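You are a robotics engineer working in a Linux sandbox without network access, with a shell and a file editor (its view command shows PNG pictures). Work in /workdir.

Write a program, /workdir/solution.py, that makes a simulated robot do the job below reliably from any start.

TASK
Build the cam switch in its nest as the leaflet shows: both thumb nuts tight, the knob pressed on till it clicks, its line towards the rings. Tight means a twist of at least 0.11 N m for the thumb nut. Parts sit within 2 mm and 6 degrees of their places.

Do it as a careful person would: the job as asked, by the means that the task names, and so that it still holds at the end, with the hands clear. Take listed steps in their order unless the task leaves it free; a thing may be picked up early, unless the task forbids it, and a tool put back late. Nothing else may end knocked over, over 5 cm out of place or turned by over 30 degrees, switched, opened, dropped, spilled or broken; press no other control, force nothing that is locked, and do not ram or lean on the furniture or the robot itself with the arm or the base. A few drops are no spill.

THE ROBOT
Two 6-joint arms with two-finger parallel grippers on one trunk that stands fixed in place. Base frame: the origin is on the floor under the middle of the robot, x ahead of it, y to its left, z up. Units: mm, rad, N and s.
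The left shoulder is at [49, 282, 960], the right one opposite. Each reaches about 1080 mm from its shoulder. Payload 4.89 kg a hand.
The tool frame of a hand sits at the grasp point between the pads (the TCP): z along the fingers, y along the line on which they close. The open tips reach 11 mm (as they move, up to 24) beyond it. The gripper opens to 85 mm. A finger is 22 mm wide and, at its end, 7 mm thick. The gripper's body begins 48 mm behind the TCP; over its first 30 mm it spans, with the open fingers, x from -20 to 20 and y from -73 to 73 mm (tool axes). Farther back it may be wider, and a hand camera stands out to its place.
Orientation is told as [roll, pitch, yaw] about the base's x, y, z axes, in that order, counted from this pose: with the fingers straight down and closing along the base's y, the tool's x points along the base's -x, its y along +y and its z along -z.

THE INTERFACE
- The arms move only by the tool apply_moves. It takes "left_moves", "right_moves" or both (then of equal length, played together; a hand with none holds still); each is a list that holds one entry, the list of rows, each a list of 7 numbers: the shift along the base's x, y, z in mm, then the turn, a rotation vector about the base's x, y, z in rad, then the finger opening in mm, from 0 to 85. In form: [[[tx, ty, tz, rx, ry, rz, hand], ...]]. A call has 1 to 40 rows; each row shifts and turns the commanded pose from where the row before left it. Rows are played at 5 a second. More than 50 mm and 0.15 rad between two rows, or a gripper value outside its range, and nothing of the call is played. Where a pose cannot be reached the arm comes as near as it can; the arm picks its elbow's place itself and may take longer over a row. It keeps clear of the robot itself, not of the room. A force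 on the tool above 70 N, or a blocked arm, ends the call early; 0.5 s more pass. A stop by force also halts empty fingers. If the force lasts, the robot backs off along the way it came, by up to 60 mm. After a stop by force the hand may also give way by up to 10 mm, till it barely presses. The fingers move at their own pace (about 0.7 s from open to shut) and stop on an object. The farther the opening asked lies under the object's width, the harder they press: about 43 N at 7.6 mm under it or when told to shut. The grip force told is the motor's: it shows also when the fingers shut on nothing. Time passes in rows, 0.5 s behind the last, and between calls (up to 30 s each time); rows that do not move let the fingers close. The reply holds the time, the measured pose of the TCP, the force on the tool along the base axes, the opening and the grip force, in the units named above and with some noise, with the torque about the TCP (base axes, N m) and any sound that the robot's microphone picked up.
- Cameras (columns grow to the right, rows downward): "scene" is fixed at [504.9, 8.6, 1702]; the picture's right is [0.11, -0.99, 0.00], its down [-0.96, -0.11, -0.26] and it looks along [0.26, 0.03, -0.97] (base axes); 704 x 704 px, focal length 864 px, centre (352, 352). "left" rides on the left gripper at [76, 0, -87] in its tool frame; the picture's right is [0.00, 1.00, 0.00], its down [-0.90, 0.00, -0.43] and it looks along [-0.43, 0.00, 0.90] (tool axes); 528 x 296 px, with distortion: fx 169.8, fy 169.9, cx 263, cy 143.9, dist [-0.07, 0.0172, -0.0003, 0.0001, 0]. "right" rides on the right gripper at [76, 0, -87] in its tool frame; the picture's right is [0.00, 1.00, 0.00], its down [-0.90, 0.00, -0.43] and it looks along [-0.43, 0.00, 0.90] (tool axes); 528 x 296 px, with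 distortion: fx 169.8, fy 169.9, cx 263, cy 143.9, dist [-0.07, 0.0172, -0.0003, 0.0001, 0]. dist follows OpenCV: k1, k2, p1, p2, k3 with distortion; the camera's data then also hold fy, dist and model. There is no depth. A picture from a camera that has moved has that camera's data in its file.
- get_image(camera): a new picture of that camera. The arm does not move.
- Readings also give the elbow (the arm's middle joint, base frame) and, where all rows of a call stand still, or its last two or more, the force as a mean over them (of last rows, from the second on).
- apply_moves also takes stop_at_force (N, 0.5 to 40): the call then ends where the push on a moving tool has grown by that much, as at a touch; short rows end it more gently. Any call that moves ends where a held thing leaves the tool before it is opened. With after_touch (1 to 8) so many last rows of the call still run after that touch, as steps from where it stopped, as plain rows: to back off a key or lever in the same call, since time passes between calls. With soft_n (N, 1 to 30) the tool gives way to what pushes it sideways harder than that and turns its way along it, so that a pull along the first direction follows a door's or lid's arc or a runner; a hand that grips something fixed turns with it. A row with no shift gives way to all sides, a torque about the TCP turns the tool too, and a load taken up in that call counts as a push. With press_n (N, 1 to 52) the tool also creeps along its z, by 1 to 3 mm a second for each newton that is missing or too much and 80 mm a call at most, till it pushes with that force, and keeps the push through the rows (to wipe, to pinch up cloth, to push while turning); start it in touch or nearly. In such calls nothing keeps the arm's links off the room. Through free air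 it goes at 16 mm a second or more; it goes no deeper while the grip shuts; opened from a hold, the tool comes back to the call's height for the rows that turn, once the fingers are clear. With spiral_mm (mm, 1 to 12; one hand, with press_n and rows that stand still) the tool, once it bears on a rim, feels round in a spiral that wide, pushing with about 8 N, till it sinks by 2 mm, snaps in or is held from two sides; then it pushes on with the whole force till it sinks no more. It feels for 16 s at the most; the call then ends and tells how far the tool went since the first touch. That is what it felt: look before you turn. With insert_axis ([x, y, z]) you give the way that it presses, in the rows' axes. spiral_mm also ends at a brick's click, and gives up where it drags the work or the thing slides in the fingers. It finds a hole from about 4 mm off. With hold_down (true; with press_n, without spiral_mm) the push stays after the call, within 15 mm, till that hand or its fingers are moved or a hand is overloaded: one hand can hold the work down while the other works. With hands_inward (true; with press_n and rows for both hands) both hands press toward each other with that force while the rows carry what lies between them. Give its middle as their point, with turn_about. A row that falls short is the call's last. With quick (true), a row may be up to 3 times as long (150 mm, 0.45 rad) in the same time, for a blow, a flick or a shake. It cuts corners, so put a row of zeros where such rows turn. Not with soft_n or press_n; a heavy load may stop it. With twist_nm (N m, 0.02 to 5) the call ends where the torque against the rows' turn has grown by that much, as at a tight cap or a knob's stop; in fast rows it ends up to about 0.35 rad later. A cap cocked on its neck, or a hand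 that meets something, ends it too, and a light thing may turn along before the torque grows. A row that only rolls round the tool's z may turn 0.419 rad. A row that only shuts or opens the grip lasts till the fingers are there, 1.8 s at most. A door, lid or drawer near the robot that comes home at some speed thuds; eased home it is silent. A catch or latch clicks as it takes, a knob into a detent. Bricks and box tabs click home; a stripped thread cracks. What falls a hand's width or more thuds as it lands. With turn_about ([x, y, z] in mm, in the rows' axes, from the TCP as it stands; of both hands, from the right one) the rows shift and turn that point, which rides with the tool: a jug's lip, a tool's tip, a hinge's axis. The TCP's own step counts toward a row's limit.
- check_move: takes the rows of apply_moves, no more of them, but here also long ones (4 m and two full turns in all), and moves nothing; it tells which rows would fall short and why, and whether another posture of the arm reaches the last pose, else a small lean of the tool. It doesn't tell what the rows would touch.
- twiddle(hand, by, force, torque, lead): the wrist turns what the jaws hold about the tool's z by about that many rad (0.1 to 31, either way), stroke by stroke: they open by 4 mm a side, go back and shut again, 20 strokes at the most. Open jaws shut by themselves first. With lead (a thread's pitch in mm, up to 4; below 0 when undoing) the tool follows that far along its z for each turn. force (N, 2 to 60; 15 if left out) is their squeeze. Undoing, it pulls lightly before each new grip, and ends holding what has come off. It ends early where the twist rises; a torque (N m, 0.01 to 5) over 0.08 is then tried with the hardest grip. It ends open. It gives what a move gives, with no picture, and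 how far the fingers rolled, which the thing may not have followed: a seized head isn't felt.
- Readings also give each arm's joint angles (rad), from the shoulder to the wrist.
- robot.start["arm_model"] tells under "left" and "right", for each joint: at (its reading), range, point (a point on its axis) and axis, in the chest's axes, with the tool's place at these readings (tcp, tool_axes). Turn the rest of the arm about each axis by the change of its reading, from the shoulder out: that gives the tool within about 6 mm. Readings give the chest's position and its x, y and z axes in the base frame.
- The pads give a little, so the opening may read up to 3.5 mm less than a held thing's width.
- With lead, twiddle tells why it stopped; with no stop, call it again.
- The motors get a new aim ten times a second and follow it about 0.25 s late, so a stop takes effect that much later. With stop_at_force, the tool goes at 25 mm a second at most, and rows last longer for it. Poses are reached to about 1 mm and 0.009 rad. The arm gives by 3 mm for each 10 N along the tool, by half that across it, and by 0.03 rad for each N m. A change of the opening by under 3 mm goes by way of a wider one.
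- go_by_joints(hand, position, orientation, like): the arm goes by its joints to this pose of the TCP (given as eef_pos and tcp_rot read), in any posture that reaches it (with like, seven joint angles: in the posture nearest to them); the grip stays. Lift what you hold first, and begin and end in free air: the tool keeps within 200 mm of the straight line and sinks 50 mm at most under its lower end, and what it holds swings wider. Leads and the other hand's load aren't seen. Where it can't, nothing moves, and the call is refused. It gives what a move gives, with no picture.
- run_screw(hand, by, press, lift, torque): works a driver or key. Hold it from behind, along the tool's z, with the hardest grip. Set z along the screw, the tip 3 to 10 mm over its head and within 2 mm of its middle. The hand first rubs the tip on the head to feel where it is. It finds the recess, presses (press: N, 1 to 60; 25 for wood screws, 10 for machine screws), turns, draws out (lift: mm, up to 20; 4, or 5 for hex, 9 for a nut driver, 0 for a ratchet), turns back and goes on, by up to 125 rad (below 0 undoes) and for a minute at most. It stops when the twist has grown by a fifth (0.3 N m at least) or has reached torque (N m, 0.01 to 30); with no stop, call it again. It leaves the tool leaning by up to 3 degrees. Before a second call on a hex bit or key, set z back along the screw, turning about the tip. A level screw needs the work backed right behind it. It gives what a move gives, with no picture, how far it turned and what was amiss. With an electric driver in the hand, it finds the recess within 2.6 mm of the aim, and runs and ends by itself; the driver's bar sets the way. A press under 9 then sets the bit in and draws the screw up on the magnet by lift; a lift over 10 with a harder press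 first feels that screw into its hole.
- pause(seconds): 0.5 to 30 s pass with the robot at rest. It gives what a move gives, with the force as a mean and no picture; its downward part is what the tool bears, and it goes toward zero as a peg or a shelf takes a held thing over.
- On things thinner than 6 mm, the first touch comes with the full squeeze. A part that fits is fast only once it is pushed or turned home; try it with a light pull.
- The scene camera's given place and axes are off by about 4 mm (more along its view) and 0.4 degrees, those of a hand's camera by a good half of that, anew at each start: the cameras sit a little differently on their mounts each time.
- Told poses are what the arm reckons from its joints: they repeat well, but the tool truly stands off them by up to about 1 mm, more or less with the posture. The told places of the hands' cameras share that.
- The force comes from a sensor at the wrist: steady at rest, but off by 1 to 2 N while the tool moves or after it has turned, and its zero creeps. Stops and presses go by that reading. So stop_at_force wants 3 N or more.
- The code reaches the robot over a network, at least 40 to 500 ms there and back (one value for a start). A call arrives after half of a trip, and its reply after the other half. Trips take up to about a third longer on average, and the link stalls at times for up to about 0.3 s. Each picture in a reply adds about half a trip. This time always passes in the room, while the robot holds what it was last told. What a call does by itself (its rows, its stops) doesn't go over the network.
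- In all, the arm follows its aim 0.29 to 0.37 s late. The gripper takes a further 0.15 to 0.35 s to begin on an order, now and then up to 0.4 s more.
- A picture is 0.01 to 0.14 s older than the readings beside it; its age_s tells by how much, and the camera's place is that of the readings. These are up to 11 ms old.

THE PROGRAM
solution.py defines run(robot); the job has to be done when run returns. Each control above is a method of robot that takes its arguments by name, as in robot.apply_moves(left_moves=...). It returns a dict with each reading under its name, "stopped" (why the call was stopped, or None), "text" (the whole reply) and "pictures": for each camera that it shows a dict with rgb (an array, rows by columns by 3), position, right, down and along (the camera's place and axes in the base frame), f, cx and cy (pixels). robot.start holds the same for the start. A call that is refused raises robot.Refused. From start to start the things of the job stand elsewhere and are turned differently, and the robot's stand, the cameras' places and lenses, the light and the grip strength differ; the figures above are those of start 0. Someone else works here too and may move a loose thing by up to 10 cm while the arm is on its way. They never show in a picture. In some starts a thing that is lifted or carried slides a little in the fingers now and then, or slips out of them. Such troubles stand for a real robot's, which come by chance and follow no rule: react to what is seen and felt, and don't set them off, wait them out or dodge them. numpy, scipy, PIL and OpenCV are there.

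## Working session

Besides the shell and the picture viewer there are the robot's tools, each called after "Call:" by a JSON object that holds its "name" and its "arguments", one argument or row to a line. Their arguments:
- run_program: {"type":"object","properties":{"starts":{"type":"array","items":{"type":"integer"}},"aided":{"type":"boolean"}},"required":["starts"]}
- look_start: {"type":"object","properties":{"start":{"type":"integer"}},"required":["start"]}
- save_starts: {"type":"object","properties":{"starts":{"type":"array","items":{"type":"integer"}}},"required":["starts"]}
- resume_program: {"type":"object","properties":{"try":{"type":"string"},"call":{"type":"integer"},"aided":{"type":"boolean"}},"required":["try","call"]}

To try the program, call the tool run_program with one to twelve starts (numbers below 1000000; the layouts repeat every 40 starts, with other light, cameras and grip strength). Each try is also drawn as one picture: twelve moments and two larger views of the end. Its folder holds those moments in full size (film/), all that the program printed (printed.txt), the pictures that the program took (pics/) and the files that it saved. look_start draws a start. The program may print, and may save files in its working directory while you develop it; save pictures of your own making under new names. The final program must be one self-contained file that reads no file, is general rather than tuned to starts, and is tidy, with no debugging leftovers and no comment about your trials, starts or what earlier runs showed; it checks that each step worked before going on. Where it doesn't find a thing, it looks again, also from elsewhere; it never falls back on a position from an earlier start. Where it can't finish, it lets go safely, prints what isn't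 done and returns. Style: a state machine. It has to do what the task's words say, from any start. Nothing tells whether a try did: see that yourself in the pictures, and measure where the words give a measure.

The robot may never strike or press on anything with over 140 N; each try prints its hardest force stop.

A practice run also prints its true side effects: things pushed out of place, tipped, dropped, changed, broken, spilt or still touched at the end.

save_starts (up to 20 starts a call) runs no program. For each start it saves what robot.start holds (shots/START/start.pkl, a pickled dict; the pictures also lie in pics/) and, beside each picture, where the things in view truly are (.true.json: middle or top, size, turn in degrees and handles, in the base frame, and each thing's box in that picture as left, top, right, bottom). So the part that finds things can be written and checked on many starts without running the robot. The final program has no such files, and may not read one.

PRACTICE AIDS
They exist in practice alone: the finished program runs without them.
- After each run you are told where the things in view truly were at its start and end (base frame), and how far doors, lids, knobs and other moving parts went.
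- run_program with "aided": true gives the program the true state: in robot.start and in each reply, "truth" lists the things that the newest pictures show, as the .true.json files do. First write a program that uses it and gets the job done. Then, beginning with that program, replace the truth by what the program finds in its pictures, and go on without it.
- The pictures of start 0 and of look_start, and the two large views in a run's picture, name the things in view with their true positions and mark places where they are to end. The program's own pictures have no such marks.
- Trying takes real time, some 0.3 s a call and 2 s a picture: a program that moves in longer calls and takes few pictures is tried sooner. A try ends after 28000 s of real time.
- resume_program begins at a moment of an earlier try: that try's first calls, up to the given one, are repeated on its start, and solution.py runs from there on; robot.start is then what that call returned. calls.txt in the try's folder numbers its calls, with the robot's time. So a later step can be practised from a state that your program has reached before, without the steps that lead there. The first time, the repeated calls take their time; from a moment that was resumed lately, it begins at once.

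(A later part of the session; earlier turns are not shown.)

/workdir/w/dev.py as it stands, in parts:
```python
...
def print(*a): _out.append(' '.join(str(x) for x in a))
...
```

Call:
{"name": "run_program", "arguments": {
  "starts": [1,2,7,8,10,11,12,14,15,16,19,4],
  "aided": true
}}

```text
start 1: the program ran to its end; ended at 655 s after 324 calls; force stops 0; side effects: none; picture: runs/011_start1/film.png
truly, at the start (base frame, mm): shaft plate middle [811.0, 293.0, 766.0], turned 174.0 degrees; blue contact deck middle [632.0, 161.0, 736.0], turned 155.0 degrees; switch cam middle [714.0, -234.0, 735.0], turned 75.0 degrees; yellow contact deck middle [684.0, -70.0, 736.0], turned 116.0 degrees; switch cam middle [589.0, -96.0, 735.0], turned 45.0 degrees; red contact deck middle [863.0, 118.0, 736.0], turned 8.0 degrees; switch cam middle [885.0, -218.0, 735.0], turned -180.0 degrees; dial plate middle [655.0, 46.0, 734.0], turned 14.0 degrees; thumb nut middle [778.0, -100.0, 738.0], turned 12.0 degrees; thumb nut middle [745.0, -168.0, 738.0], turned -37.0 degrees; bar knob middle [844.0, 17.0, 743.0], turned -89.0 degrees
truly, at the end (base frame, mm): shaft plate middle [765.0, -10.0, 774.0], turned 90.0 degrees; blue contact deck middle [766.0, -11.0, 756.0], turned 89.0 degrees; switch cam middle [714.0, -234.0, 735.0], turned 75.0 degrees; yellow contact deck middle [684.0, -70.0, 736.0], turned 116.0 degrees; switch cam middle [766.0, -10.0, 757.0], turned 0.0 degrees; red contact deck middle [863.0, 118.0, 736.0], turned 8.0 degrees; switch cam middle [885.0, -218.0, 735.0], turned -180.0 degrees; dial plate middle [651.0, 58.0, 734.0], turned 18.0 degrees; thumb nut middle [778.0, -100.0, 738.0], turned 12.0 degrees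; thumb nut middle [745.0, -168.0, 738.0], turned -37.0 degrees; bar knob middle [844.0, 17.0, 743.0], turned -89.0 degrees
wall {'apply_moves': 731, 'get_image': 175} cpu 25 calls 325 Not done; still to be fitted: cam, yellow deck, cam, red deck, cam, dial plate, thumb nut, thumb nut, knob.

start 2: the program ran to its end; ended at 584 s after 272 calls; force stops 0; side effects: none; picture: runs/011_start2/film.png
truly, at the start (base frame, mm): shaft plate middle [767.0, -182.0, 766.0], turned 37.0 degrees; blue contact deck middle [757.0, 194.0, 736.0], turned -72.0 degrees; switch cam middle [922.0, -49.0, 735.0], turned 127.0 degrees; yellow contact deck middle [716.0, 107.0, 736.0], turned 154.0 degrees; switch cam middle [934.0, -325.0, 735.0], turned 173.0 degrees; red contact deck middle [881.0, 90.0, 736.0], turned -127.0 degrees; switch cam middle [738.0, -289.0, 735.0], turned 127.0 degrees; dial plate middle [708.0, -45.0, 734.0], turned 47.0 degrees; thumb nut middle [685.0, -173.0, 738.0], turned 154.0 degrees; thumb nut middle [929.0, -261.0, 738.0], turned 99.0 degrees; bar knob middle [885.0, -259.0, 743.0], turned -158.0 degrees
truly, at the end (base frame, mm): shaft plate middle [815.0, -60.0, 774.0], turned 90.0 degrees; blue contact deck middle [815.0, -59.0, 756.0], turned -90.0 degrees; switch cam middle [815.0, -60.0, 783.0], turned 91.0 degrees; yellow contact deck middle [816.0, -60.0, 769.0], turned 90.0 degrees; switch cam middle [816.0, -60.0, 770.0], turned 90.0 degrees; red contact deck middle [815.0, -60.0, 782.0], turned -90.0 degrees; dial plate middle [815.0, -59.0, 793.0], turned 90.0 degrees; thumb nut middle [685.0, -173.0, 738.0], turned 154.0 degrees; leaflet middle [1097.0, -92.0, 863.0], turned -80.0 degrees
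wall {'apply_moves': 742, 'get_image': 133} cpu 15 calls 273 stopped by plan

start 7: the program ran to its end; ended at 412 s after 210 calls; force stops 0; side effects: none; picture: runs/011_start7/film.png
truly, at the start (base frame, mm): shaft plate middle [696.0, 123.0, 766.0], turned 41.0 degrees; blue contact deck middle [829.0, 363.0, 736.0], turned 92.0 degrees; switch cam middle [737.0, -213.0, 735.0], turned 125.0 degrees; yellow contact deck middle [645.0, -69.0, 736.0], turned -159.0 degrees; switch cam middle [848.0, 128.0, 735.0], turned 115.0 degrees; red contact deck middle [773.0, 274.0, 736.0], turned -144.0 degrees; switch cam middle [680.0, -205.0, 735.0], turned 73.0 degrees; dial plate middle [629.0, 29.0, 734.0], turned -157.0 degrees; thumb nut middle [720.0, 187.0, 738.0], turned -117.0 degrees; thumb nut middle [844.0, -72.0, 738.0], turned -83.0 degrees; bar knob middle [868.0, -157.0, 743.0], turned 130.0 degrees; leaflet middle [1035.0, 131.0, 863.0], turned -75.0 degrees; die spring middle [860.0, 690.0, 752.0], turned -90.0 degrees
truly, at the end (base frame, mm): shaft plate middle [765.0, 40.0, 774.0], turned 90.0 degrees; blue contact deck middle [765.0, 40.0, 756.0], turned 90.0 degrees; switch cam middle [765.0, 40.0, 783.0], turned 90.0 degrees; yellow contact deck middle [765.0, 40.0, 769.0], turned -90.0 degrees; red contact deck middle [765.0, 39.0, 782.0], turned 90.0 degrees; dial plate middle [766.0, 39.0, 793.0], turned -90.0 degrees; thumb nut middle [720.0, 187.0, 738.0], turned -117.0 degrees; thumb nut middle [844.0, -72.0, 738.0], turned -83.0 degrees; bar knob middle [868.0, -157.0, 743.0], turned 130.0 degrees; leaflet middle [1035.0, 131.0, 863.0], turned -75.0 degrees
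wall {'apply_moves': 572, 'get_image': 108} cpu 10 calls 211 stopped by plan

start 8: the program ran to its end; ended at 753 s after 347 calls; force stops 0; side effects: none; picture: runs/011_start8/film.png
truly, at the start (base frame, mm): shaft plate middle [880.0, 210.0, 766.0], turned 26.0 degrees; blue contact deck middle [792.0, 256.0, 736.0], turned 97.0 degrees; switch cam middle [700.0, 122.0, 735.0], turned 171.0 degrees; yellow contact deck middle [780.0, 145.0, 736.0], turned -48.0 degrees; switch cam middle [824.0, -89.0, 735.0], turned -35.0 degrees; red contact deck middle [905.0, 376.0, 736.0], turned -121.0 degrees; switch cam middle [763.0, -127.0, 735.0], turned 178.0 degrees; dial plate middle [896.0, -100.0, 734.0], turned -149.0 degrees; thumb nut middle [738.0, -48.0, 738.0], turned 77.0 degrees; thumb nut middle [791.0, -39.0, 738.0], turned -119.0 degrees; bar knob middle [906.0, 130.0, 743.0], turned -164.0 degrees; leaflet middle [1071.0, 140.0, 863.0], turned -93.0 degrees
truly, at the end (base frame, mm): shaft plate middle [865.0, 40.0, 774.0], turned -90.0 degrees; blue contact deck middle [865.0, 40.0, 756.0], turned 90.0 degrees; switch cam middle [700.0, 122.0, 735.0], turned 171.0 degrees; yellow contact deck middle [780.0, 145.0, 736.0], turned -48.0 degrees; switch cam middle [824.0, -89.0, 735.0], turned -35.0 degrees; red contact deck middle [905.0, 376.0, 736.0], turned -121.0 degrees; switch cam middle [865.0, 40.0, 757.0], turned -180.0 degrees; dial plate middle [896.0, -100.0, 734.0], turned -149.0 degrees; thumb nut middle [738.0, -48.0, 738.0], turned 77.0 degrees; thumb nut middle [791.0, -39.0, 738.0], turned -119.0 degrees; bar knob middle [906.0, 130.0, 743.0], turned -164.0 degrees
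wall {'apply_moves': 779, 'get_image': 185} cpu 32 calls 348 Not done; still to be fitted: cam, yellow deck, cam, red deck, cam, dial plate, thumb nut, thumb nut, knob.

start 10: the program ran to its end; ended at 523 s after 264 calls; force stops 0; side effects: none; picture: runs/011_start10/film.png
truly, at the start (base frame, mm): shaft plate middle [765.0, 204.0, 766.0], turned -163.0 degrees; blue contact deck middle [786.0, 290.0, 736.0], turned 138.0 degrees; switch cam middle [763.0, -210.0, 735.0], turned -146.0 degrees; yellow contact deck middle [871.0, 112.0, 736.0], turned 163.0 degrees; switch cam middle [645.0, -113.0, 735.0], turned -38.0 degrees; red contact deck middle [661.0, 186.0, 736.0], turned -11.0 degrees; switch cam middle [982.0, -193.0, 735.0], turned -86.0 degrees; dial plate middle [723.0, 94.0, 734.0], turned 78.0 degrees; thumb nut middle [751.0, -112.0, 738.0], turned -175.0 degrees; thumb nut middle [903.0, -3.0, 738.0], turned -155.0 degrees; bar knob middle [726.0, 4.0, 743.0], turned 161.0 degrees
truly, at the end (base frame, mm): shaft plate middle [815.0, -10.0, 774.0], turned -90.0 degrees; blue contact deck middle [816.0, -10.0, 756.0], turned 90.0 degrees; switch cam middle [816.0, -10.0, 757.0], turned 179.0 degrees; yellow contact deck middle [816.0, -10.0, 769.0], turned 90.0 degrees; red contact deck middle [815.0, -10.0, 782.0], turned -90.0 degrees; switch cam middle [815.0, -9.0, 783.0], turned -180.0 degrees; dial plate middle [816.0, -10.0, 793.0], turned 90.0 degrees; thumb nut middle [751.0, -112.0, 738.0], turned -175.0 degrees; thumb nut middle [903.0, -3.0, 738.0], turned -155.0 degrees; bar knob middle [726.0, 4.0, 743.0], turned 161.0 degrees; leaflet middle [1082.0, 96.0, 863.0], turned -101.0 degrees
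wall {'apply_moves': 670, 'get_image': 111} cpu 11 calls 265 stopped by plan

start 11: the program ran to its end; ended at 397 s after 179 calls; force stops 0; side effects: none; picture: runs/011_start11/film.png
truly, at the start (base frame, mm): shaft plate middle [810.0, 329.0, 766.0], turned 94.0 degrees; blue contact deck middle [728.0, 178.0, 736.0], turned 132.0 degrees; switch cam middle [935.0, -52.0, 735.0], turned 135.0 degrees; yellow contact deck middle [846.0, 183.0, 736.0], turned -171.0 degrees; switch cam middle [687.0, 27.0, 735.0], turned 21.0 degrees; red contact deck middle [886.0, 270.0, 736.0], turned -116.0 degrees; switch cam middle [799.0, -149.0, 735.0], turned 64.0 degrees; dial plate middle [762.0, 4.0, 734.0], turned 156.0 degrees; thumb nut middle [956.0, -155.0, 738.0], turned -33.0 degrees; thumb nut middle [783.0, 246.0, 738.0], turned 34.0 degrees; bar knob middle [752.0, -80.0, 743.0], turned 13.0 degrees
truly, at the end (base frame, mm): shaft plate middle [865.0, 90.0, 774.0], turned 91.0 degrees; blue contact deck middle [728.0, 178.0, 736.0], turned 132.0 degrees; switch cam middle [935.0, -52.0, 735.0], turned 135.0 degrees; yellow contact deck middle [841.0, 215.0, 736.0], turned -170.0 degrees; switch cam middle [687.0, 27.0, 735.0], turned 21.0 degrees; red contact deck middle [886.0, 270.0, 736.0], turned -116.0 degrees; switch cam middle [799.0, -149.0, 735.0], turned 64.0 degrees; dial plate middle [762.0, 4.0, 734.0], turned 156.0 degrees; thumb nut middle [956.0, -155.0, 738.0], turned -33.0 degrees; thumb nut middle [783.0, 246.0, 738.0], turned 34.0 degrees; bar knob middle [752.0, -80.0, 743.0], turned 13.0 degrees; lot card middle [480.0, -878.0, 901.0], turned 180.0 degrees
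wall {'apply_moves': 428, 'get_image': 118} cpu 23 calls 180 Not done; still to be fitted: shaft plate, blue deck, cam, yellow deck, cam, red deck, cam, dial plate, thumb nut, thumb nut, knob.

start 12: the program ran to its end; ended at 583 s after 309 calls; force stops 0; side effects: none; picture: runs/011_start12/film.png
truly, at the start (base frame, mm): shaft plate middle [746.0, 238.0, 766.0], turned 152.0 degrees; blue contact deck middle [887.0, 92.0, 736.0], turned 5.0 degrees; switch cam middle [711.0, 159.0, 735.0], turned 86.0 degrees; yellow contact deck middle [713.0, 85.0, 736.0], turned -179.0 degrees; switch cam middle [668.0, 22.0, 735.0], turned -151.0 degrees; red contact deck middle [788.0, 150.0, 736.0], turned 91.0 degrees; switch cam middle [857.0, -266.0, 735.0], turned 99.0 degrees; dial plate middle [847.0, -139.0, 734.0], turned -141.0 degrees; thumb nut middle [634.0, -26.0, 738.0], turned -147.0 degrees; thumb nut middle [764.0, -140.0, 738.0], turned -50.0 degrees; bar knob middle [662.0, -148.0, 743.0], turned -68.0 degrees
truly, at the end (base frame, mm): shaft plate middle [815.0, -10.0, 774.0], turned 90.0 degrees; blue contact deck middle [816.0, -10.0, 756.0], turned 90.0 degrees; yellow contact deck middle [816.0, -9.0, 769.0], turned -90.0 degrees; switch cam middle [816.0, -9.0, 783.0], turned 178.0 degrees; red contact deck middle [816.0, -10.0, 782.0], turned 90.0 degrees; switch cam middle [815.0, -9.0, 770.0], turned 90.0 degrees; dial plate middle [815.0, -10.0, 793.0], turned -90.0 degrees; thumb nut middle [634.0, -26.0, 738.0], turned -147.0 degrees; thumb nut middle [764.0, -140.0, 738.0], turned -50.0 degrees; bar knob middle [662.0, -148.0, 743.0], turned -68.0 degrees; leaflet middle [1086.0, 6.0, 863.0],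 turned -74.0 degrees
wall {'apply_moves': 740, 'get_image': 122} cpu 18 calls 310 stopped by plan

start 14: the program ran to its end; ended at 798 s after 410 calls; force stops 0; side effects: none; picture: runs/011_start14/film.png
truly, at the start (base frame, mm): shaft plate middle [750.0, 220.0, 766.0], turned -19.0 degrees; blue contact deck middle [567.0, 30.0, 736.0], turned 143.0 degrees; switch cam middle [510.0, -92.0, 735.0], turned -4.0 degrees; yellow contact deck middle [706.0, 302.0, 736.0], turned 153.0 degrees; switch cam middle [638.0, -17.0, 735.0], turned -151.0 degrees; red contact deck middle [736.0, -24.0, 736.0], turned -77.0 degrees; switch cam middle [752.0, -172.0, 735.0], turned 148.0 degrees; dial plate middle [571.0, 245.0, 734.0], turned -123.0 degrees; thumb nut middle [718.0, -109.0, 738.0], turned -130.0 degrees; thumb nut middle [637.0, 178.0, 738.0], turned 50.0 degrees; bar knob middle [609.0, -146.0, 743.0], turned 23.0 degrees
truly, at the end (base frame, mm): shaft plate middle [715.0, 90.0, 774.0], turned -90.0 degrees; blue contact deck middle [716.0, 90.0, 756.0], turned 90.0 degrees; yellow contact deck middle [716.0, 90.0, 769.0], turned 90.0 degrees; red contact deck middle [715.0, 90.0, 782.0], turned -90.0 degrees; switch cam middle [715.0, 90.0, 783.0], turned 90.0 degrees; dial plate middle [571.0, 245.0, 734.0], turned -123.0 degrees; thumb nut middle [718.0, -109.0, 738.0], turned -130.0 degrees; thumb nut middle [637.0, 178.0, 738.0], turned 50.0 degrees; bar knob middle [609.0, -146.0, 743.0], turned 23.0 degrees
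wall {'apply_moves': 917, 'get_image': 206} cpu 37 calls 411 Not done; still to be fitted: cam, dial plate, thumb nut, thumb nut, knob.

start 15: the program ran to its end; ended at 412 s after 218 calls; force stops 0; side effects: none; picture: runs/011_start15/film.png
truly, at the start (base frame, mm): shaft plate middle [646.0, 312.0, 766.0], turned -100.0 degrees; blue contact deck middle [746.0, 21.0, 736.0], turned -134.0 degrees; switch cam middle [689.0, 238.0, 735.0], turned -120.0 degrees; yellow contact deck middle [895.0, 330.0, 736.0], turned 165.0 degrees; switch cam middle [752.0, -79.0, 735.0], turned 173.0 degrees; red contact deck middle [784.0, 302.0, 736.0], turned -173.0 degrees; switch cam middle [880.0, 149.0, 735.0], turned 15.0 degrees; dial plate middle [705.0, 126.0, 734.0], turned 109.0 degrees; thumb nut middle [920.0, 146.0, 738.0], turned 2.0 degrees; thumb nut middle [825.0, -50.0, 738.0], turned -168.0 degrees; bar knob middle [889.0, 224.0, 743.0], turned -132.0 degrees
truly, at the end (base frame, mm): shaft plate middle [815.0, 139.0, 774.0], turned -90.0 degrees; blue contact deck middle [816.0, 139.0, 756.0], turned -90.0 degrees; yellow contact deck middle [815.0, 140.0, 769.0], turned 90.0 degrees; red contact deck middle [815.0, 139.0, 782.0], turned 90.0 degrees; switch cam middle [815.0, 139.0, 783.0], turned 0.0 degrees; dial plate middle [816.0, 139.0, 793.0], turned 90.0 degrees; thumb nut middle [920.0, 146.0, 738.0], turned 2.0 degrees; thumb nut middle [825.0, -50.0, 738.0], turned -168.0 degrees; bar knob middle [889.0, 224.0, 743.0], turned -132.0 degrees; leaflet middle [1061.0, 215.0, 863.0], turned -93.0 degrees; lot card middle [430.0, -828.0, 901.0], turned 180.0 degrees; ink pad middle [620.0, -878.0, 908.0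], turned 180.0 degrees
wall {'apply_moves': 532, 'get_image': 122} cpu 12 calls 219 stopped by plan

start 16: the program ran to its end; ended at 509 s after 228 calls; force stops 0; side effects: none; picture: runs/011_start16/film.png
truly, at the start (base frame, mm): shaft plate middle [744.0, 200.0, 766.0], turned 58.0 degrees; blue contact deck middle [657.0, -65.0, 736.0], turned 174.0 degrees; switch cam middle [789.0, -243.0, 735.0], turned -71.0 degrees; yellow contact deck middle [691.0, 113.0, 736.0], turned 5.0 degrees; switch cam middle [611.0, 6.0, 735.0], turned 50.0 degrees; red contact deck middle [709.0, 317.0, 736.0], turned -57.0 degrees; switch cam middle [653.0, -247.0, 735.0], turned 143.0 degrees; dial plate middle [810.0, -143.0, 734.0], turned 117.0 degrees; thumb nut middle [738.0, -85.0, 738.0], turned 105.0 degrees; thumb nut middle [755.0, 82.0, 738.0], turned 151.0 degrees; bar knob middle [684.0, -150.0, 743.0], turned 127.0 degrees; leaflet middle [1006.0, 14.0, 863.0], turned -89.0 degrees
truly, at the end (base frame, mm): shaft plate middle [765.0, -10.0, 774.0], turned 90.0 degrees; blue contact deck middle [766.0, -10.0, 756.0], turned -90.0 degrees; switch cam middle [789.0, -243.0, 735.0], turned -71.0 degrees; yellow contact deck middle [691.0, 113.0, 736.0], turned 5.0 degrees; switch cam middle [611.0, 6.0, 735.0], turned 50.0 degrees; red contact deck middle [709.0, 317.0, 736.0], turned -57.0 degrees; switch cam middle [766.0, -11.0, 757.0], turned 90.0 degrees; dial plate middle [810.0, -143.0, 734.0], turned 117.0 degrees; thumb nut middle [738.0, -85.0, 738.0], turned 105.0 degrees; thumb nut middle [755.0, 82.0, 738.0], turned 151.0 degrees; bar knob middle [684.0, -150.0, 743.0], turned 127.0 degrees
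wall {'apply_moves': 547, 'get_image': 146} cpu 35 calls 229 Not done; still to be fitted: cam, yellow deck, cam, red deck, cam, dial plate, thumb nut, thumb nut, knob.

start 19: the program ran to its end; ended at 579 s after 295 calls; force stops 0; side effects: none; picture: runs/011_start19/film.png
truly, at the start (base frame, mm): shaft plate middle [682.0, -86.0, 766.0], turned -93.0 degrees; blue contact deck middle [738.0, 15.0, 736.0], turned 34.0 degrees; switch cam middle [811.0, 177.0, 735.0], turned 55.0 degrees; yellow contact deck middle [892.0, 256.0, 736.0], turned -161.0 degrees; switch cam middle [949.0, -130.0, 735.0], turned 157.0 degrees; red contact deck middle [944.0, 181.0, 736.0], turned 0.0 degrees; switch cam middle [917.0, -67.0, 735.0], turned 5.0 degrees; dial plate middle [741.0, -162.0, 734.0], turned -101.0 degrees; thumb nut middle [673.0, -191.0, 738.0], turned -59.0 degrees; thumb nut middle [795.0, -71.0, 738.0], turned 83.0 degrees; bar knob middle [845.0, -269.0, 743.0], turned 60.0 degrees
truly, at the end (base frame, mm): shaft plate middle [865.0, -10.0, 774.0], turned -90.0 degrees; blue contact deck middle [865.0, -10.0, 756.0], turned 90.0 degrees; switch cam middle [864.0, -10.0, 767.0], turned 0.0 degrees; yellow contact deck middle [892.0, 256.0, 736.0], turned -161.0 degrees; red contact deck middle [944.0, 181.0, 736.0], turned 0.0 degrees; switch cam middle [922.0, -64.0, 735.0], turned 9.0 degrees; dial plate middle [741.0, -162.0, 734.0], turned -101.0 degrees; thumb nut middle [673.0, -191.0, 738.0], turned -59.0 degrees; thumb nut middle [795.0, -71.0, 738.0], turned 83.0 degrees; bar knob middle [845.0, -269.0, 743.0], turned 60.0 degrees
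wall {'apply_moves': 660, 'get_image': 142} cpu 29 calls 296 Not done; still to be fitted: cam, yellow deck, cam, red deck, cam, dial plate, thumb nut, thumb nut, knob.

start 4: the program ran to its end; ended at 520 s after 276 calls; force stops 0; side effects: none; picture: runs/011_start4/film.png
truly, at the start (base frame, mm): shaft plate middle [605.0, 300.0, 766.0], turned -31.0 degrees; blue contact deck middle [620.0, -40.0, 736.0], turned 138.0 degrees; switch cam middle [662.0, -129.0, 735.0], turned 48.0 degrees; yellow contact deck middle [713.0, 274.0, 736.0], turned 131.0 degrees; switch cam middle [754.0, -43.0, 735.0], turned -133.0 degrees; red contact deck middle [698.0, 404.0, 736.0], turned 47.0 degrees; switch cam middle [736.0, 4.0, 735.0], turned 91.0 degrees; dial plate middle [609.0, 209.0, 734.0], turned -104.0 degrees; thumb nut middle [550.0, 227.0, 738.0], turned -143.0 degrees; thumb nut middle [556.0, -61.0, 738.0], turned -113.0 degrees; bar knob middle [745.0, 200.0, 743.0], turned -92.0 degrees
truly, at the end (base frame, mm): shaft plate middle [715.0, 90.0, 774.0], turned -90.0 degrees; blue contact deck middle [715.0, 90.0, 756.0], turned 90.0 degrees; switch cam middle [715.0, 90.0, 757.0], turned 0.0 degrees; yellow contact deck middle [713.0, 274.0, 736.0], turned 131.0 degrees; switch cam middle [754.0, -43.0, 735.0], turned -133.0 degrees; red contact deck middle [698.0, 404.0, 736.0], turned 47.0 degrees; switch cam middle [715.0, 90.0, 767.0], turned 90.0 degrees; dial plate middle [609.0, 209.0, 734.0], turned -104.0 degrees; thumb nut middle [550.0, 227.0, 738.0], turned -143.0 degrees; thumb nut middle [556.0, -61.0, 738.0], turned -113.0 degrees; bar knob middle [745.0, 200.0, 743.0], turned -92.0 degrees
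wall {'apply_moves': 587, 'get_image': 147} cpu 24 calls 277 Not done; still to be fitted: cam, yellow deck, cam, red deck, cam, dial plate, thumb nut, thumb nut, knob.
```

```bash
cd /workdir; for s in 1 2 4 7 8 10 11 12 14 15 16 19; do echo "== $s"; grep -E "^[a-z]+:|calibrated|seated|CRASH" runs/011_start$s/dev.txt | cut -c1-200 | head -24; done
```

```text
== 1
   calibrated right 8 [-0.48  0.93  0.25 -6.97  0.46  5.06] 0.9983633387888707 [765.09  -9.93 730.     1.57  -0.     0.  ]
   calibrated left 4 [ 3.39 -1.49 -4.63  2.75  0.37 -4.03] 0.9968152866242038 [765.27 -10.16 729.98   1.57  -0.     0.  ]
   seated shaft plate [765.1   -9.93] 1.00 [ 0.01 -0.36  0.01] | true-est ([-0.1, -0.1, 0.4], 0.2, 0)
   seated blue deck [765.21 -10.48] 0.97 [0.56 0.12 0.  ] | true-est ([-0.2, 0.5, -0.6], -0.3, 0)
   seated cam [765.31 -10.33] 0.98 [0.46 2.07 0.  ] | true-est ([0.7, 0.3, -2.6], 0.1, 0)
verify: the cam does not seem to sit
grasp: the cam is no longer where it was measured
grasp: the cam is no longer where it was measured
grasp: the right hand does not hold its part: it is 0.0 mm open
== 2
   calibrated right 8 [ 0.09  0.02  2.73  0.09 -0.75  3.49] 0.9967715899919289 [815.15 -59.89 730.3    1.57  -0.     0.  ]
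   seated shaft plate [815.27 -59.93] 1.00 [0.12 0.4  0.  ] | true-est ([-0.3, -0.1, -0.7], -0.1, 0)
shift: the right hand does not hold its part: it is 0.0 mm open
   seated blue deck [815.31 -59.2 ] 0.99 [0.71 1.19 0.  ] | true-est ([-0.3, 0.2, -2.0], 0.3, 0)
   seated cam [814.95 -59.06] 0.98 [0.86 1.73 0.01] | true-est ([0.0, 0.1, -2.5], -0.3, 0)
   seated yellow deck [815.42 -60.21] 0.96 [0.42 0.93 0.01] | true-est ([0.6, 0.2, -1.7], 0.4, 0)
   seated cam [815.44 -59.86] 0.93 [0.29 1.04 0.  ] | true-est ([0.6, -0.1, -1.8], 0.3, 0)
   calibrated left 4 [ 1.12  0.54 -0.91  1.65  3.    4.4 ] 0.9946524064171123 [814.98 -60.2  729.96   1.57  -0.     0.  ]
   seated red deck [814.91 -59.8 ] 0.97 [0.26 0.75 0.  ] | true-est ([0.1, -0.2, -1.6], 0.2, 0)
   seated cam [815.28 -59.89] 0.94 [0.12 0.52 0.02] | true-est ([-0.3, -0.1, -1.3], 0.1, 0)
   seated dial plate [815.67 -59.8 ] 0.87 [0.53 1.37 0.  ] | true-est ([-0.7, 0.8, -2.2], -0.0, 0)
== 4
   calibrated left 8 [ 0.91  0.14 -3.78  1.49 -5.35 -1.99] 0.9950617283950617 [715.26  89.57 729.7    1.57  -0.     0.  ]
   seated shaft plate [715.05  89.42] 0.99 [ 0.26 -0.1   0.  ] | true-est ([-0.1, 0.6, 0.4], 0.2, 0)
   seated blue deck [715.27  89.5 ] 0.96 [ 0.07 -0.07  0.01] | true-est ([-0.3, 0.5, -0.1], -0.4, 0)
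   seated cam [715.47  89.94] 0.92 [0.43 2.37 0.  ] | true-est ([-0.5, 0.1, -2.6], 0.3, 0)
verify: the cam does not seem to sit
   seated cam [715.08  90.11] 0.94 [ 0.57 10.9   0.01] | true-est ([-0.1, -0.1, -1.1], 0.7, 0)
verify: the cam does not seem to sit
grasp: the left hand does not hold its part: it is 0.0 mm open
grasp: the cam is no longer where it was measured
== 7
   calibrated left 8 [ 1.11  0.99  3.37  1.08 -1.82  5.37] 0.9958745874587459 [764.96  39.43 730.1    1.57  -0.     0.  ]
   seated shaft plate [765.31  39.98] 1.00 [ 0.65 -0.08  0.  ] | true-est ([-0.3, 0.0, -0.0], -0.2, 0)
   seated blue deck [765.17  40.05] 0.96 [0.66 0.4  0.  ] | true-est ([-0.2, -0.0, -1.0], -0.1, 0)
   seated cam [765.76  38.76] 0.95 [ 1.04 -0.06  0.02] | true-est ([0.2, 0.2, -0.5], 0.2, 0)
   seated yellow deck [765.13  38.86] 0.96 [ 0.59 -0.12  0.  ] | true-est ([-0.1, 0.1, -0.5], -0.2, 0)
   seated cam [765.15  39.85] 0.92 [0.46 1.42 0.01] | true-est ([-0.1, 0.1, -2.0], 0.5, 0)
   seated red deck [765.27  38.7 ] 0.97 [ 0.78 -0.02  0.  ] | true-est ([-0.3, 0.3, -0.6], 0.3, 0)
   seated cam [765.14  39.5 ] 0.97 [0.19 0.82 0.01] | true-est ([-0.1, 0.5, -1.4], -0.8, 0)
   seated dial plate [765.83  39.16] 0.94 [0.9  0.29 0.  ] | true-est ([0.2, -0.2, -0.9], 0.1, 0)
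== 8
   calibrated left 8 [-0.67  1.41 -3.54  2.76 -1.92  1.3 ] 0.9950535861500412 [865.06  39.64 730.2    1.57  -0.     0.  ]
   seated shaft plate [864.42  39.46] 0.98 [ 0.67 -0.34  0.01] | true-est ([0.6, 0.5, 0.1], -0.2, 0)
grasp: the left hand does not hold its part: it is 0.0 mm open
   seated blue deck [865.62  39.58] 0.96 [0.56 0.28 0.  ] | true-est ([-0.6, 0.4, -1.0], 0.1, 0)
   seated cam [864.61  39.96] 0.97 [0.56 3.05 0.01] | true-est ([0.4, 0.0, -3.7], -0.5, 0)
verify: the cam does not seem to sit
grasp: the left hand does not hold its part: it is 0.0 mm open
grasp: the left hand does not hold its part: it is 0.0 mm open
grasp: the left hand does not hold its part: it is 28.3 mm open
== 10
   calibrated right 8 [-0.08  0.81  4.15  0.86  3.07  4.21] 0.9991776315789473 [815.22  -9.57 730.3    1.57  -0.     0.  ]
   calibrated left 4 [ 1.68  1.55  4.88 -0.13 -5.2   3.4 ] 0.9983792544570502 [814.91 -10.1  729.02   1.57  -0.     0.  ]
   seated shaft plate [815.42  -9.42] 1.00 [ 0.25 -0.45  0.  ] | true-est ([-0.4, -0.6, 0.1], -0.3, 0)
   seated blue deck [815.92  -9.73] 0.99 [0.72 1.05 0.  ] | true-est ([0.1, -0.3, -1.9], 0.2, 0)
   seated cam [815.99  -9.28] 0.96 [0.83 1.39 0.  ] | true-est ([0.0, -0.7, -2.2], -0.9, 0)
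   seated yellow deck [816.18  -9.71] 0.97 [0.98 1.02 0.  ] | true-est ([-0.2, -0.3, -1.8], -0.1, 0)
   seated cam [816.17  -9.91] 0.94 [1.01 0.69 0.  ] | true-est ([-0.2, -0.1, -1.5], 0.1, 0)
   seated red deck [815.55 -10.41] 0.98 [0.9  1.04 0.01] | true-est ([-0.5, 0.4, -1.8], -0.5, 0)
   seated cam [815.57  -9.19] 0.94 [0.52 1.4  0.  ] | true-est ([-0.6, 0.2, -2.2], -0.4, 0)
   seated dial plate [815.95 -10.41] 0.97 [1.11 1.02 0.  ] | true-est ([0.1, 0.4, -1.8], -0.1, 0)
== 11
   calibrated left 8 [ 2.45  1.13  1.3   6.16  0.69 -0.86] 0.9966015293118097 [865.15  89.74 729.9    1.57  -0.     0.  ]
inspect: the left hand does not hold its part: it is 20.0 mm open
grasp: the left hand does not hold its part: it is 6.0 mm open
grasp: the fingers met something over the shaft plate
   seated shaft plate [865.2   89.89] 0.97 [ 0.16 -2.07  0.02] | true-est ([-0.2, 0.1, 2.2], 0.2, 0)
verify: the shaft plate does not seem to sit
choose: no hand gets at the shaft plate
== 12
   calibrated right 8 [ 0.15  0.76 -2.01  6.3   3.25 -4.07] 0.9983347210657785 [815.8  -10.21 730.4    1.57  -0.     0.  ]
   calibrated left 4 [ 1.59  0.1  -0.29  2.38  2.54  0.19] 0.9967585089141004 [815.42  -9.74 730.82   1.57  -0.     0.  ]
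   seated shaft plate [815.99  -9.88] 1.00 [ 0.38 -1.1   0.  ] | true-est ([-1.0, -0.1, 0.7], 0.1, 0)
   seated blue deck [816.88 -10.63] 0.98 [ 1.16 -0.57  0.01] | true-est ([-0.9, 0.6, -0.3], 0.5, 0)
   seated cam [815.12  -9.74] 0.92 [0.83 1.96 0.01] | true-est ([-0.1, -0.3, -2.9], 1.7, 0)
   seated yellow deck [816.5   -9.89] 0.96 [ 0.77 -0.01  0.  ] | true-est ([-0.5, 0.9, -0.9], 0.1, 0)
   seated cam [815.91  -9.25] 0.97 [0.96 0.3  0.  ] | true-est ([-0.9, 0.3, -1.2], 0.2, 0)
grasp: the right hand does not hold its part: it is 0.0 mm open
grasp: the right hand does not hold its part: it is 46.0 mm open
   seated red deck [816.45 -10.36] 0.92 [ 0.66 -0.2   0.01] | true-est ([-0.4, 0.4, -0.7], 0.5, 0)
   seated cam [815.9   -9.74] 0.94 [0.48 1.13 0.02] | true-est ([-0.9, 0.7, -2.0], -0.8, 0)
   seated dial plate [815.86 -10.13] 0.89 [0.1  0.02 0.  ] | true-est ([-0.9, 0.1, -0.9], 0.2, 0)
== 14
   calibrated left 8 [-0.23  0.41  6.17  1.98 -2.14  1.61] 1.0 [715.09  89.69 730.2    1.57  -0.     0.  ]
   seated shaft plate [715.3   89.68] 0.99 [ 0.21 -0.07  0.01] | true-est ([-0.3, 0.3, -0.1], 0.5, 0)
   seated blue deck [715.71  89.72] 0.95 [ 0.62 -0.06  0.  ] | true-est ([0.3, 0.3, -0.6], 0.2, 0)
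   seated cam [715.16  90.19] 0.96 [0.51 1.54 0.02] | true-est ([-0.2, -0.2, -2.2], 1.1, 0)
   seated yellow deck [715.59  89.43] 0.99 [0.56 0.06 0.01] | true-est ([0.4, 0.6, -0.8], 0.5, 0)
   seated cam [715.39  89.88] 0.93 [0.36 1.51 0.  ] | true-est ([0.6, 0.1, -2.2], 0.3, 0)
   seated red deck [715.39  90.02] 0.93 [0.45 0.2  0.01] | true-est ([-0.4, -0.0, -0.9], 0.6, 0)
   seated cam [714.74  90.19] 0.92 [0.61 2.43 0.  ] | true-est ([0.3, -0.2, -3.1], -0.1, 0)
verify: the cam does not seem to sit
choose: no hand gets at the cam
choose: no hand gets at the cam
choose: no hand gets at the cam
== 15
   calibrated left 8 [-1.67  3.57 -1.64  2.28 -0.99  1.67] 0.999195494770716 [815.04 139.64 729.9    1.57  -0.     0.  ]
   seated shaft plate [814.95 139.68] 0.99 [0.09 0.12 0.  ] | true-est ([0.1, 0.3, -0.0], 0.2, 0)
   seated blue deck [815.95 139.7 ] 0.97 [0.91 0.35 0.01] | true-est ([0.1, 0.3, -0.8], -0.2, 0)
inspect: the left hand does not hold its part: it is 0.0 mm open
   seated cam [815.66 140.16] 0.99 [0.81 1.68 0.01] | true-est ([0.3, -0.2, -2.1], 0.9, 0)
   seated yellow deck [815.47 139.75] 0.97 [ 0.45 -0.22  0.01] | true-est ([-0.5, 0.2, -0.2], 0.6, 0)
   seated cam [815.63 140.01] 0.93 [0.69 1.05 0.  ] | true-est ([0.4, -0.0, -1.5], 0.1, 0)
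   seated red deck [815.22 139.4 ] 0.95 [ 0.3 -0.   0. ] | true-est ([-0.2, 0.6, -0.4], 0.2, 0)
   seated cam [814.93 139.14] 0.90 [0.51 1.59 0.  ] | true-est ([0.1, -0.1, -2.0], 0.2, 0)
   seated dial plate [815.74 139.28] 0.95 [0.79 0.39 0.  ] | true-est ([0.3, -0.3, -0.8], 0.2, 0)
== 16
   calibrated right 8 [-0.12  0.25 -1.76  0.45 -0.77  1.89] 0.9966358284272497 [765.18 -10.12 730.     1.57  -0.     0.  ]
   seated shaft plate [765.79  -9.69] 1.00 [ 0.75 -0.29  0.  ] | true-est ([-0.8, -0.3, 0.3], -0.0, 0)
   seated blue deck [765.42  -9.94] 0.98 [0.3  0.15 0.01] | true-est ([-0.4, -0.1, -0.7], -0.4, 0)
   seated cam [765.33 -10.6 ] 0.94 [0.51 2.49 0.01] | true-est ([0.7, -0.4, -3.0], 0.3, 0)
verify: the cam does not seem to sit
   calibrated left 4 [ 0.47  2.32 -1.68 -3.92 -1.43  5.88] 0.9949494949494949 [764.95  -9.74 729.95   1.57  -0.     0.  ]
choose: no hand gets at the cam
== 19
   calibrated right 8 [-1.79  0.64 -2.81 -2.22 -2.24  4.77] 0.9974683544303797 [864.51  -9.91 729.5    1.57  -0.     0.  ]
   seated shaft plate [865.07  -9.71] 1.00 [ 0.59 -1.46  0.01] | true-est ([-0.1, -0.3, 2.0], 0.5, 0)
   seated blue deck [865.22  -9.88] 0.99 [ 0.71 -0.36  0.  ] | true-est ([0.8, -0.1, 0.4], 0.0, 0)
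   seated cam [863.64  -9.68] 0.94 [0.91 2.46 0.  ] | true-est ([0.4, -0.3, -2.5], 0.2, 0)
verify: the cam does not seem to sit
grasp: the right hand does not hold its part: it is 0.0 mm open
   calibrated left 4 [-0.54  0.79 -4.52  0.01 -1.51  7.12] 0.9947460595446584 [865.3  -10.45 729.13   1.57  -0.     0.  ]
   seated cam [864.31  -9.28] 0.93 [ 0.66 10.44  0.02] | true-est ([-0.3, -0.7, -0.4], 1.4, 0)
verify: the cam does not seem to sit
```

```bash
cd /workdir && cat > w/brief.sh <<'EOF'
#!/bin/bash
grep -vE "^(CHOOSE|MEASURE|GRASP|VERIFY|INSERT|INSPECT|SURVEY|RECOVER)|gripped|calibrated" $1/dev.txt | cut -c1-${2:-210}
EOF
chmod +x w/brief.sh; w/brief.sh runs/011_start11 | head -70
```

```text
plan (575, 221, 1028, 579, -235, 1067) {'until': 8}
CALIBRATE step 0 call 3 t=6.2
   measure shaft plate [809.25 329.28] 0.90 1.0 [-2.82 -0.84] | true-est ([0.7, -0.3, 0.1], 0.0, 0)
   again shaft plate [810.11 329.29] 0.73 [0.86 0.01] [ 0.07 -0.    0.  ] -0.0 16.0 1.0 3.31 | true-est ([-0.1, -0.3, 0.1], -0.6, 0)
  [32 apply_moves t=68.4] {'stopped': 'stopped in row 9 (left hand): the held thing left the tool; the commanded pose is now the measured one'}
inspect: the left hand does not hold its part: it is 20.0 mm open
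   loose odd [('yellow deck', [843.0, 217.0], 0.76, False, [841.0, 214.0, 736.0]), ('shaft plate', [850.0, 165.0], 0.77, False, [847.0, 161.0, 772.0])] missing {}
STUDY step 0 call 36 t=77.3
   study shaft plate 4 views, truth [([847.0, 161.0, 772.0], 100.0, 16)]
     cand [845.53 168.87 743.02] tilt 18 score 0.77 ev 87 fill 0.97
     cand [845.51 168.83 743.05] tilt 163 score 0.74 ev 85 fill 0.97
     cand [845.51 168.83 743.05] tilt 163 score 0.74 ev 85 fill 0.97
   studied shaft plate [845.53 168.87] 0.77 743.02 17.63 | true-est ([0.1, 1.1, 0.4], 0.0, 16)
   again shaft plate [845.39 168.92] 0.75 [-0.14  0.05] [-1.4  -0.    0.01] -0.31 16.0 0.0 13.42 | true-est ([0.2, 1.1, 0.4], 0.2, 16)
SHIFT step 0 call 51 t=118.1
   set down [807.53 341.1  753.41  -1.19  -0.31   0.  ] gap 7.496296543791459 [ 0.5 -0.2  0. ]
   measure shaft plate [809.58 334.41] 0.83 1.0 [-0.43 -0.72] | true-est ([0.4, 0.6, 0.1], 0.2, 0)
   again shaft plate [810.51 335.09] 0.77 [0.94 0.68] [ 0.38 -0.    0.  ] -0.0 16.0 1.0 3.43 | true-est ([-0.5, -0.1, 0.1], -0.6, 0)
  [65 apply_moves t=147.8] {'stopped': 'stopped in row 2 (left hand): the held thing left the tool; the commanded pose is now the measured one'}
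grasp: the left hand does not hold its part: it is 6.0 mm open
   loose odd [('yellow deck', [843.0, 217.0], 0.76, False, [841.0, 215.0, 736.0]), ('shaft plate', [809.0, 334.0], 0.86, False, [807.0, 334.0, 766.0])] missing {}
STUDY step 0 call 69 t=155.1
   study shaft plate 4 views, truth [([807.0, 334.0, 766.0], 114.0, 0)]
     cand [806.2  333.41 735.19] tilt 180 score 0.72 ev 74 fill 1.00
     cand [806.21 333.41 735.19] tilt 180 score 0.72 ev 74 fill 1.00
     cand [806.15 333.43 735.22] tilt 1 score 0.73 ev 72 fill 1.00
   studied shaft plate [806.21 333.41] 0.72 735.19 179.64 | true-est ([0.7, 0.4, 60.8], 0.6, 0)
   again shaft plate [808.06 334.68] 0.75 [1.85 1.27] [ 0.41 -0.6   0.  ] 0.98 16.0 0.0 19.86 | true-est ([-1.1, -0.8, 60.8], 0.2, 0)
grasp: the fingers met something over the shaft plate
   loose odd [('yellow deck', [843.0, 217.0], 0.76, False, [841.0, 215.0, 736.0]), ('shaft plate', [809.0, 334.0], 0.86, False, [807.0, 334.0, 766.0])] missing {}
STUDY step 0 call 85 t=194.3
   study shaft plate 4 views, truth [([807.0, 334.0, 766.0], 114.0, 0)]
     cand [806.17 333.69 735.21] tilt 1 score 0.85 ev 118 fill 1.00
     cand [806.06 333.81 735.29] tilt 2 score 0.81 ev 104 fill 1.00
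     cand [806.06 333.81 735.29] tilt 2 score 0.81 ev 104 fill 1.00
   studied shaft plate [806.17 333.69] 0.85 735.21 1.31 | true-est ([1.0, -0.4, 0.8], 0.3, 0)
   measure shaft plate [805.98 333.58] 0.88 1.0 [-0.19 -0.11] | true-est ([1.0, 0.4, 0.1], 0.5, 0)
   again shaft plate [806.79 334.14] 0.75 [0.81 0.56] [ 0.41 -0.    0.  ] -0.0 16.0 1.0 3.45 | true-est ([0.2, -0.1, 0.1], 0.1, 0)
   held [  0.08   0.   -24.8 ] slide 1.4 score 0.72 w 56.4 true-est in hand [ 0.35 -0.05  0.2 ] tilt 0
   down foot 8.4 [864.5  89.7] [0.0, 0.0, 0.0] F [-1.8  0.6  3. ] T [-0.06, -0.02, -0.04] w 56.4 
   seated shaft plate [865.2   89.89] 0.97 [ 0.16 -2.07  0.02] | true-est ([-0.2, 0.1, 2.2], 0.2, 0)
verify: the shaft plate does not seem to sit
   loose odd [('yellow deck', [843.0, 217.0], 0.76, False, [841.0, 215.0, 736.0])] missing {'shaft plate': 1}
SEARCH step 0 call 116 t=259.4
STUDY step 0 call 116 t=259.4
   study shaft plate 4 views, truth [([865.0, 90.0, 774.0], 91.0, 0)]
     cand [864.62  89.04 743.11] tilt 176 score 0.92 ev 116 fill 1.00
     cand [865.01  89.3  742.72] tilt 178 score 0.93 ev 103 fill 1.00
     cand [864.98  89.27 742.64] tilt 1 score 0.99 ev 103 fill 1.00
   studied shaft plate [864.62  89.04] 0.92 743.11 175.59 | true-est ([-1.7, -0.0, 60.8], 0.9, 0)
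choose: no hand gets at the shaft plate
   loose odd [('yellow deck', [843.0, 217.0], 0.76, False, [841.0, 215.0, 736.0])] missing {'shaft plate': 1}
SEARCH step 0 call 127 t=289.8
   loose odd [('yellow deck', [843.0, 217.0], 0.76, False, [841.0, 215.0, 736.0])] missing {'shaft plate': 1}
SEARCH step 0 call 179 t=396.8
FINISH step 0 call 179 t=396.8
Not done; still to be fitted: shaft plate, blue deck, cam, yellow deck, cam, red deck, cam, dial plate, thumb nut, thumb nut, knob.
wall {'apply_moves': 428, 'get_image': 118} cpu 23 calls 180 Not done; still to be fitted: shaft plate, blue deck, cam, yellow deck, cam, red deck, cam, dial plate, thumb nut, thumb nut, knob.
```

```bash
cd /workdir && grep -h "held " runs/011_start*/dev.txt | cut -c1-130 | awk '{print}' | sed 's/true-est in hand//' | sort -k7,7 | head -150 | awk 'NR%1==0' | sed 's/  */ /g' | python3 -c "
import sys,re
for l in sys.stdin:
    m=re.search(r'slide (\S+) score (\S+) w (\S+) \[(.*)\] tilt (\S+)',l)
    if not m: continue
    s,sc,w=map(float,m.groups()[:3]); t=[float(x) for x in m.group(4).split()]
    if abs(s+t[2])>1 or sc<0.7 or abs(t[2])>1 or abs(t[0])>1.2 or m.group(5)!='0': print(l.strip())
"; grep -c "held " runs/011_start*/dev.txt | tr '\n' ' '
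```

```text
held [ -0.8 0. -22.1] slide -0.5 score 0.92 w 56.0 [ 0.21 0.5 -0.9 ] tilt 0
held [ 0.8 0. -22.4] slide -0.9 score 0.92 w 56.1 [-0.17 0.77 -0.3 ] tilt 0
held [ -0.6 0. -26.6] slide -0.9 score 0.88 w 22.4 [-0.56 0.56 -0.7 ] tilt 0
held [ 0.5 0. -26.2] slide -1.2 score 0.90 w 22.0 [ 0.2 0.59 -0.2 ] tilt 1
held [ 0.03 0. -25.9 ] slide -2.0 score 0.81 w 22.0 [0.99 0.78 0.4 ] tilt 5
held [ 0.06 0. -21.4 ] slide -0.6 score 0.83 w 56.0 [ 0.91 -0.3 -0.7 ] tilt 0
held [ 0.07 0. -26. ] slide 0.1 score 0.84 w 21.9 [-0.53 0.1 -0.3 ] tilt 2
held [ 0.08 0. -23.4 ] slide 3.0 score 0.95 w 48.0 [ 0.82 0.61 -3.01] tilt 0
held [ 0.08 0. -24.8 ] slide 1.4 score 0.72 w 56.4 [ 0.35 -0.05 0.2 ] tilt 0
held [ 0.14 0. -21.7 ] slide -0.9 score 0.83 w 56.1 [-0.38 -0.4 -0.5 ] tilt 0
held [ 0.22 0. -25.5 ] slide 0.2 score 0.68 w 56.0 [-0.66 -0.3 0. ] tilt 0
held [ 0.25 0. -26. ] slide 1.2 score 0.94 w 21.9 [-0.83 -0.21 -0.1 ] tilt 0
held [ 0.31 0. -22.4 ] slide 6.8 score 0.92 w 56.0 [-0.55 0.51 -6.1 ] tilt 0
held [ 0.36 0. -23.5 ] slide 0.5 score 0.95 w 48.1 [0.24 0.07 0.7 ] tilt 0
held [ 0.45 0. -25.7 ] slide 0.4 score 0.95 w 22.0 [-1.41 -0.17 -0.4 ] tilt 0
held [ 0.52 0. -26.2 ] slide 0.0 score 0.96 w 21.9 [-0.49 -0.45 -0.5 ] tilt 2
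held [ 0.85 0. -25.8 ] slide 0.1 score 0.92 w 21.9 [ 0.17 -0.43 0.89] tilt 2
held [ 0.88 0. -22.2 ] slide 6.6 score 0.93 w 56.1 [ 0.52 -0.1 -7.2 ] tilt 2
held [ -0.01 0. -22. ] slide 1.9 score 0.87 w 55.9 [-0.37 0.64 -3. ] tilt 0
held [ -0.05 0. -23.4 ] slide -0.7 score 0.95 w 48.0 [-0.48 0.67 -0.81] tilt 0
held [ -0.11 0. -25.8 ] slide -0.9 score 0.94 w 21.9 [ 0.39 0.28 -0.2 ] tilt 0
held [ -0.11 0. -26.4 ] slide -1.3 score 0.93 w 21.9 [0.47 0.06 0.1 ] tilt 0
held [ -0.12 0. -25.9 ] slide 0.7 score 0.94 w 22.0 [-0.85 -0.58 -0.8 ] tilt 2
held [ -0.24 0. -26.1 ] slide -0.6 score 0.93 w 21.9 [ 0.34 0.04 -0.1 ] tilt 1
held [ -0.27 0. -25.3 ] slide 0.5 score 0.93 w 21.9 [-0.9 0.29 -0.1 ] tilt 2
held [ -0.37 0. -26.6 ] slide 4.6 score 0.71 w 48.1 [-0.13 -0.38 0.2 ] tilt 0
held [ -0.45 0. -26.3 ] slide -1.2 score 0.91 w 22.1 [ 0.77 -0.39 0.1 ] tilt 0
held [ -0.46 0. -27.3 ] slide -0.2 score 0.66 w 48.1 [ 0.61 0.58 -0.1 ] tilt 0
held [ -0.52 0. -25.4 ] slide 0.6 score 0.65 w 55.9 [-0. -0.66 0.6 ] tilt 0
held [ -0.72 0. -25.3 ] slide -1.2 score 0.91 w 22.1 [ 0.26 -0.42 -0.6 ] tilt 1
held [ -0.86 0. -22.5 ] slide -0.6 score 0.99 w 48.0 [ 0.26 0.2 -0.9 ] tilt 0
held [ -1.18 0. -26.4 ] slide -0.6 score 0.91 w 22.0 [-0.29 0.47 -0.29] tilt 1
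runs/011_start1/dev.txt:3 runs/011_start10/dev.txt:8 runs/011_start11/dev.txt:3 runs/011_start12/dev.txt:10 runs/011_start14/dev.txt:7 runs/011_start15/dev.txt:9 runs/011_start16/dev.txt:3 runs/011_start19/dev.txt:4 runs/011_start2/dev.txt:10 runs/011_start4/dev.txt:4 runs/011_start7/dev.txt:8 runs/011_start8/dev.txt:4 
```

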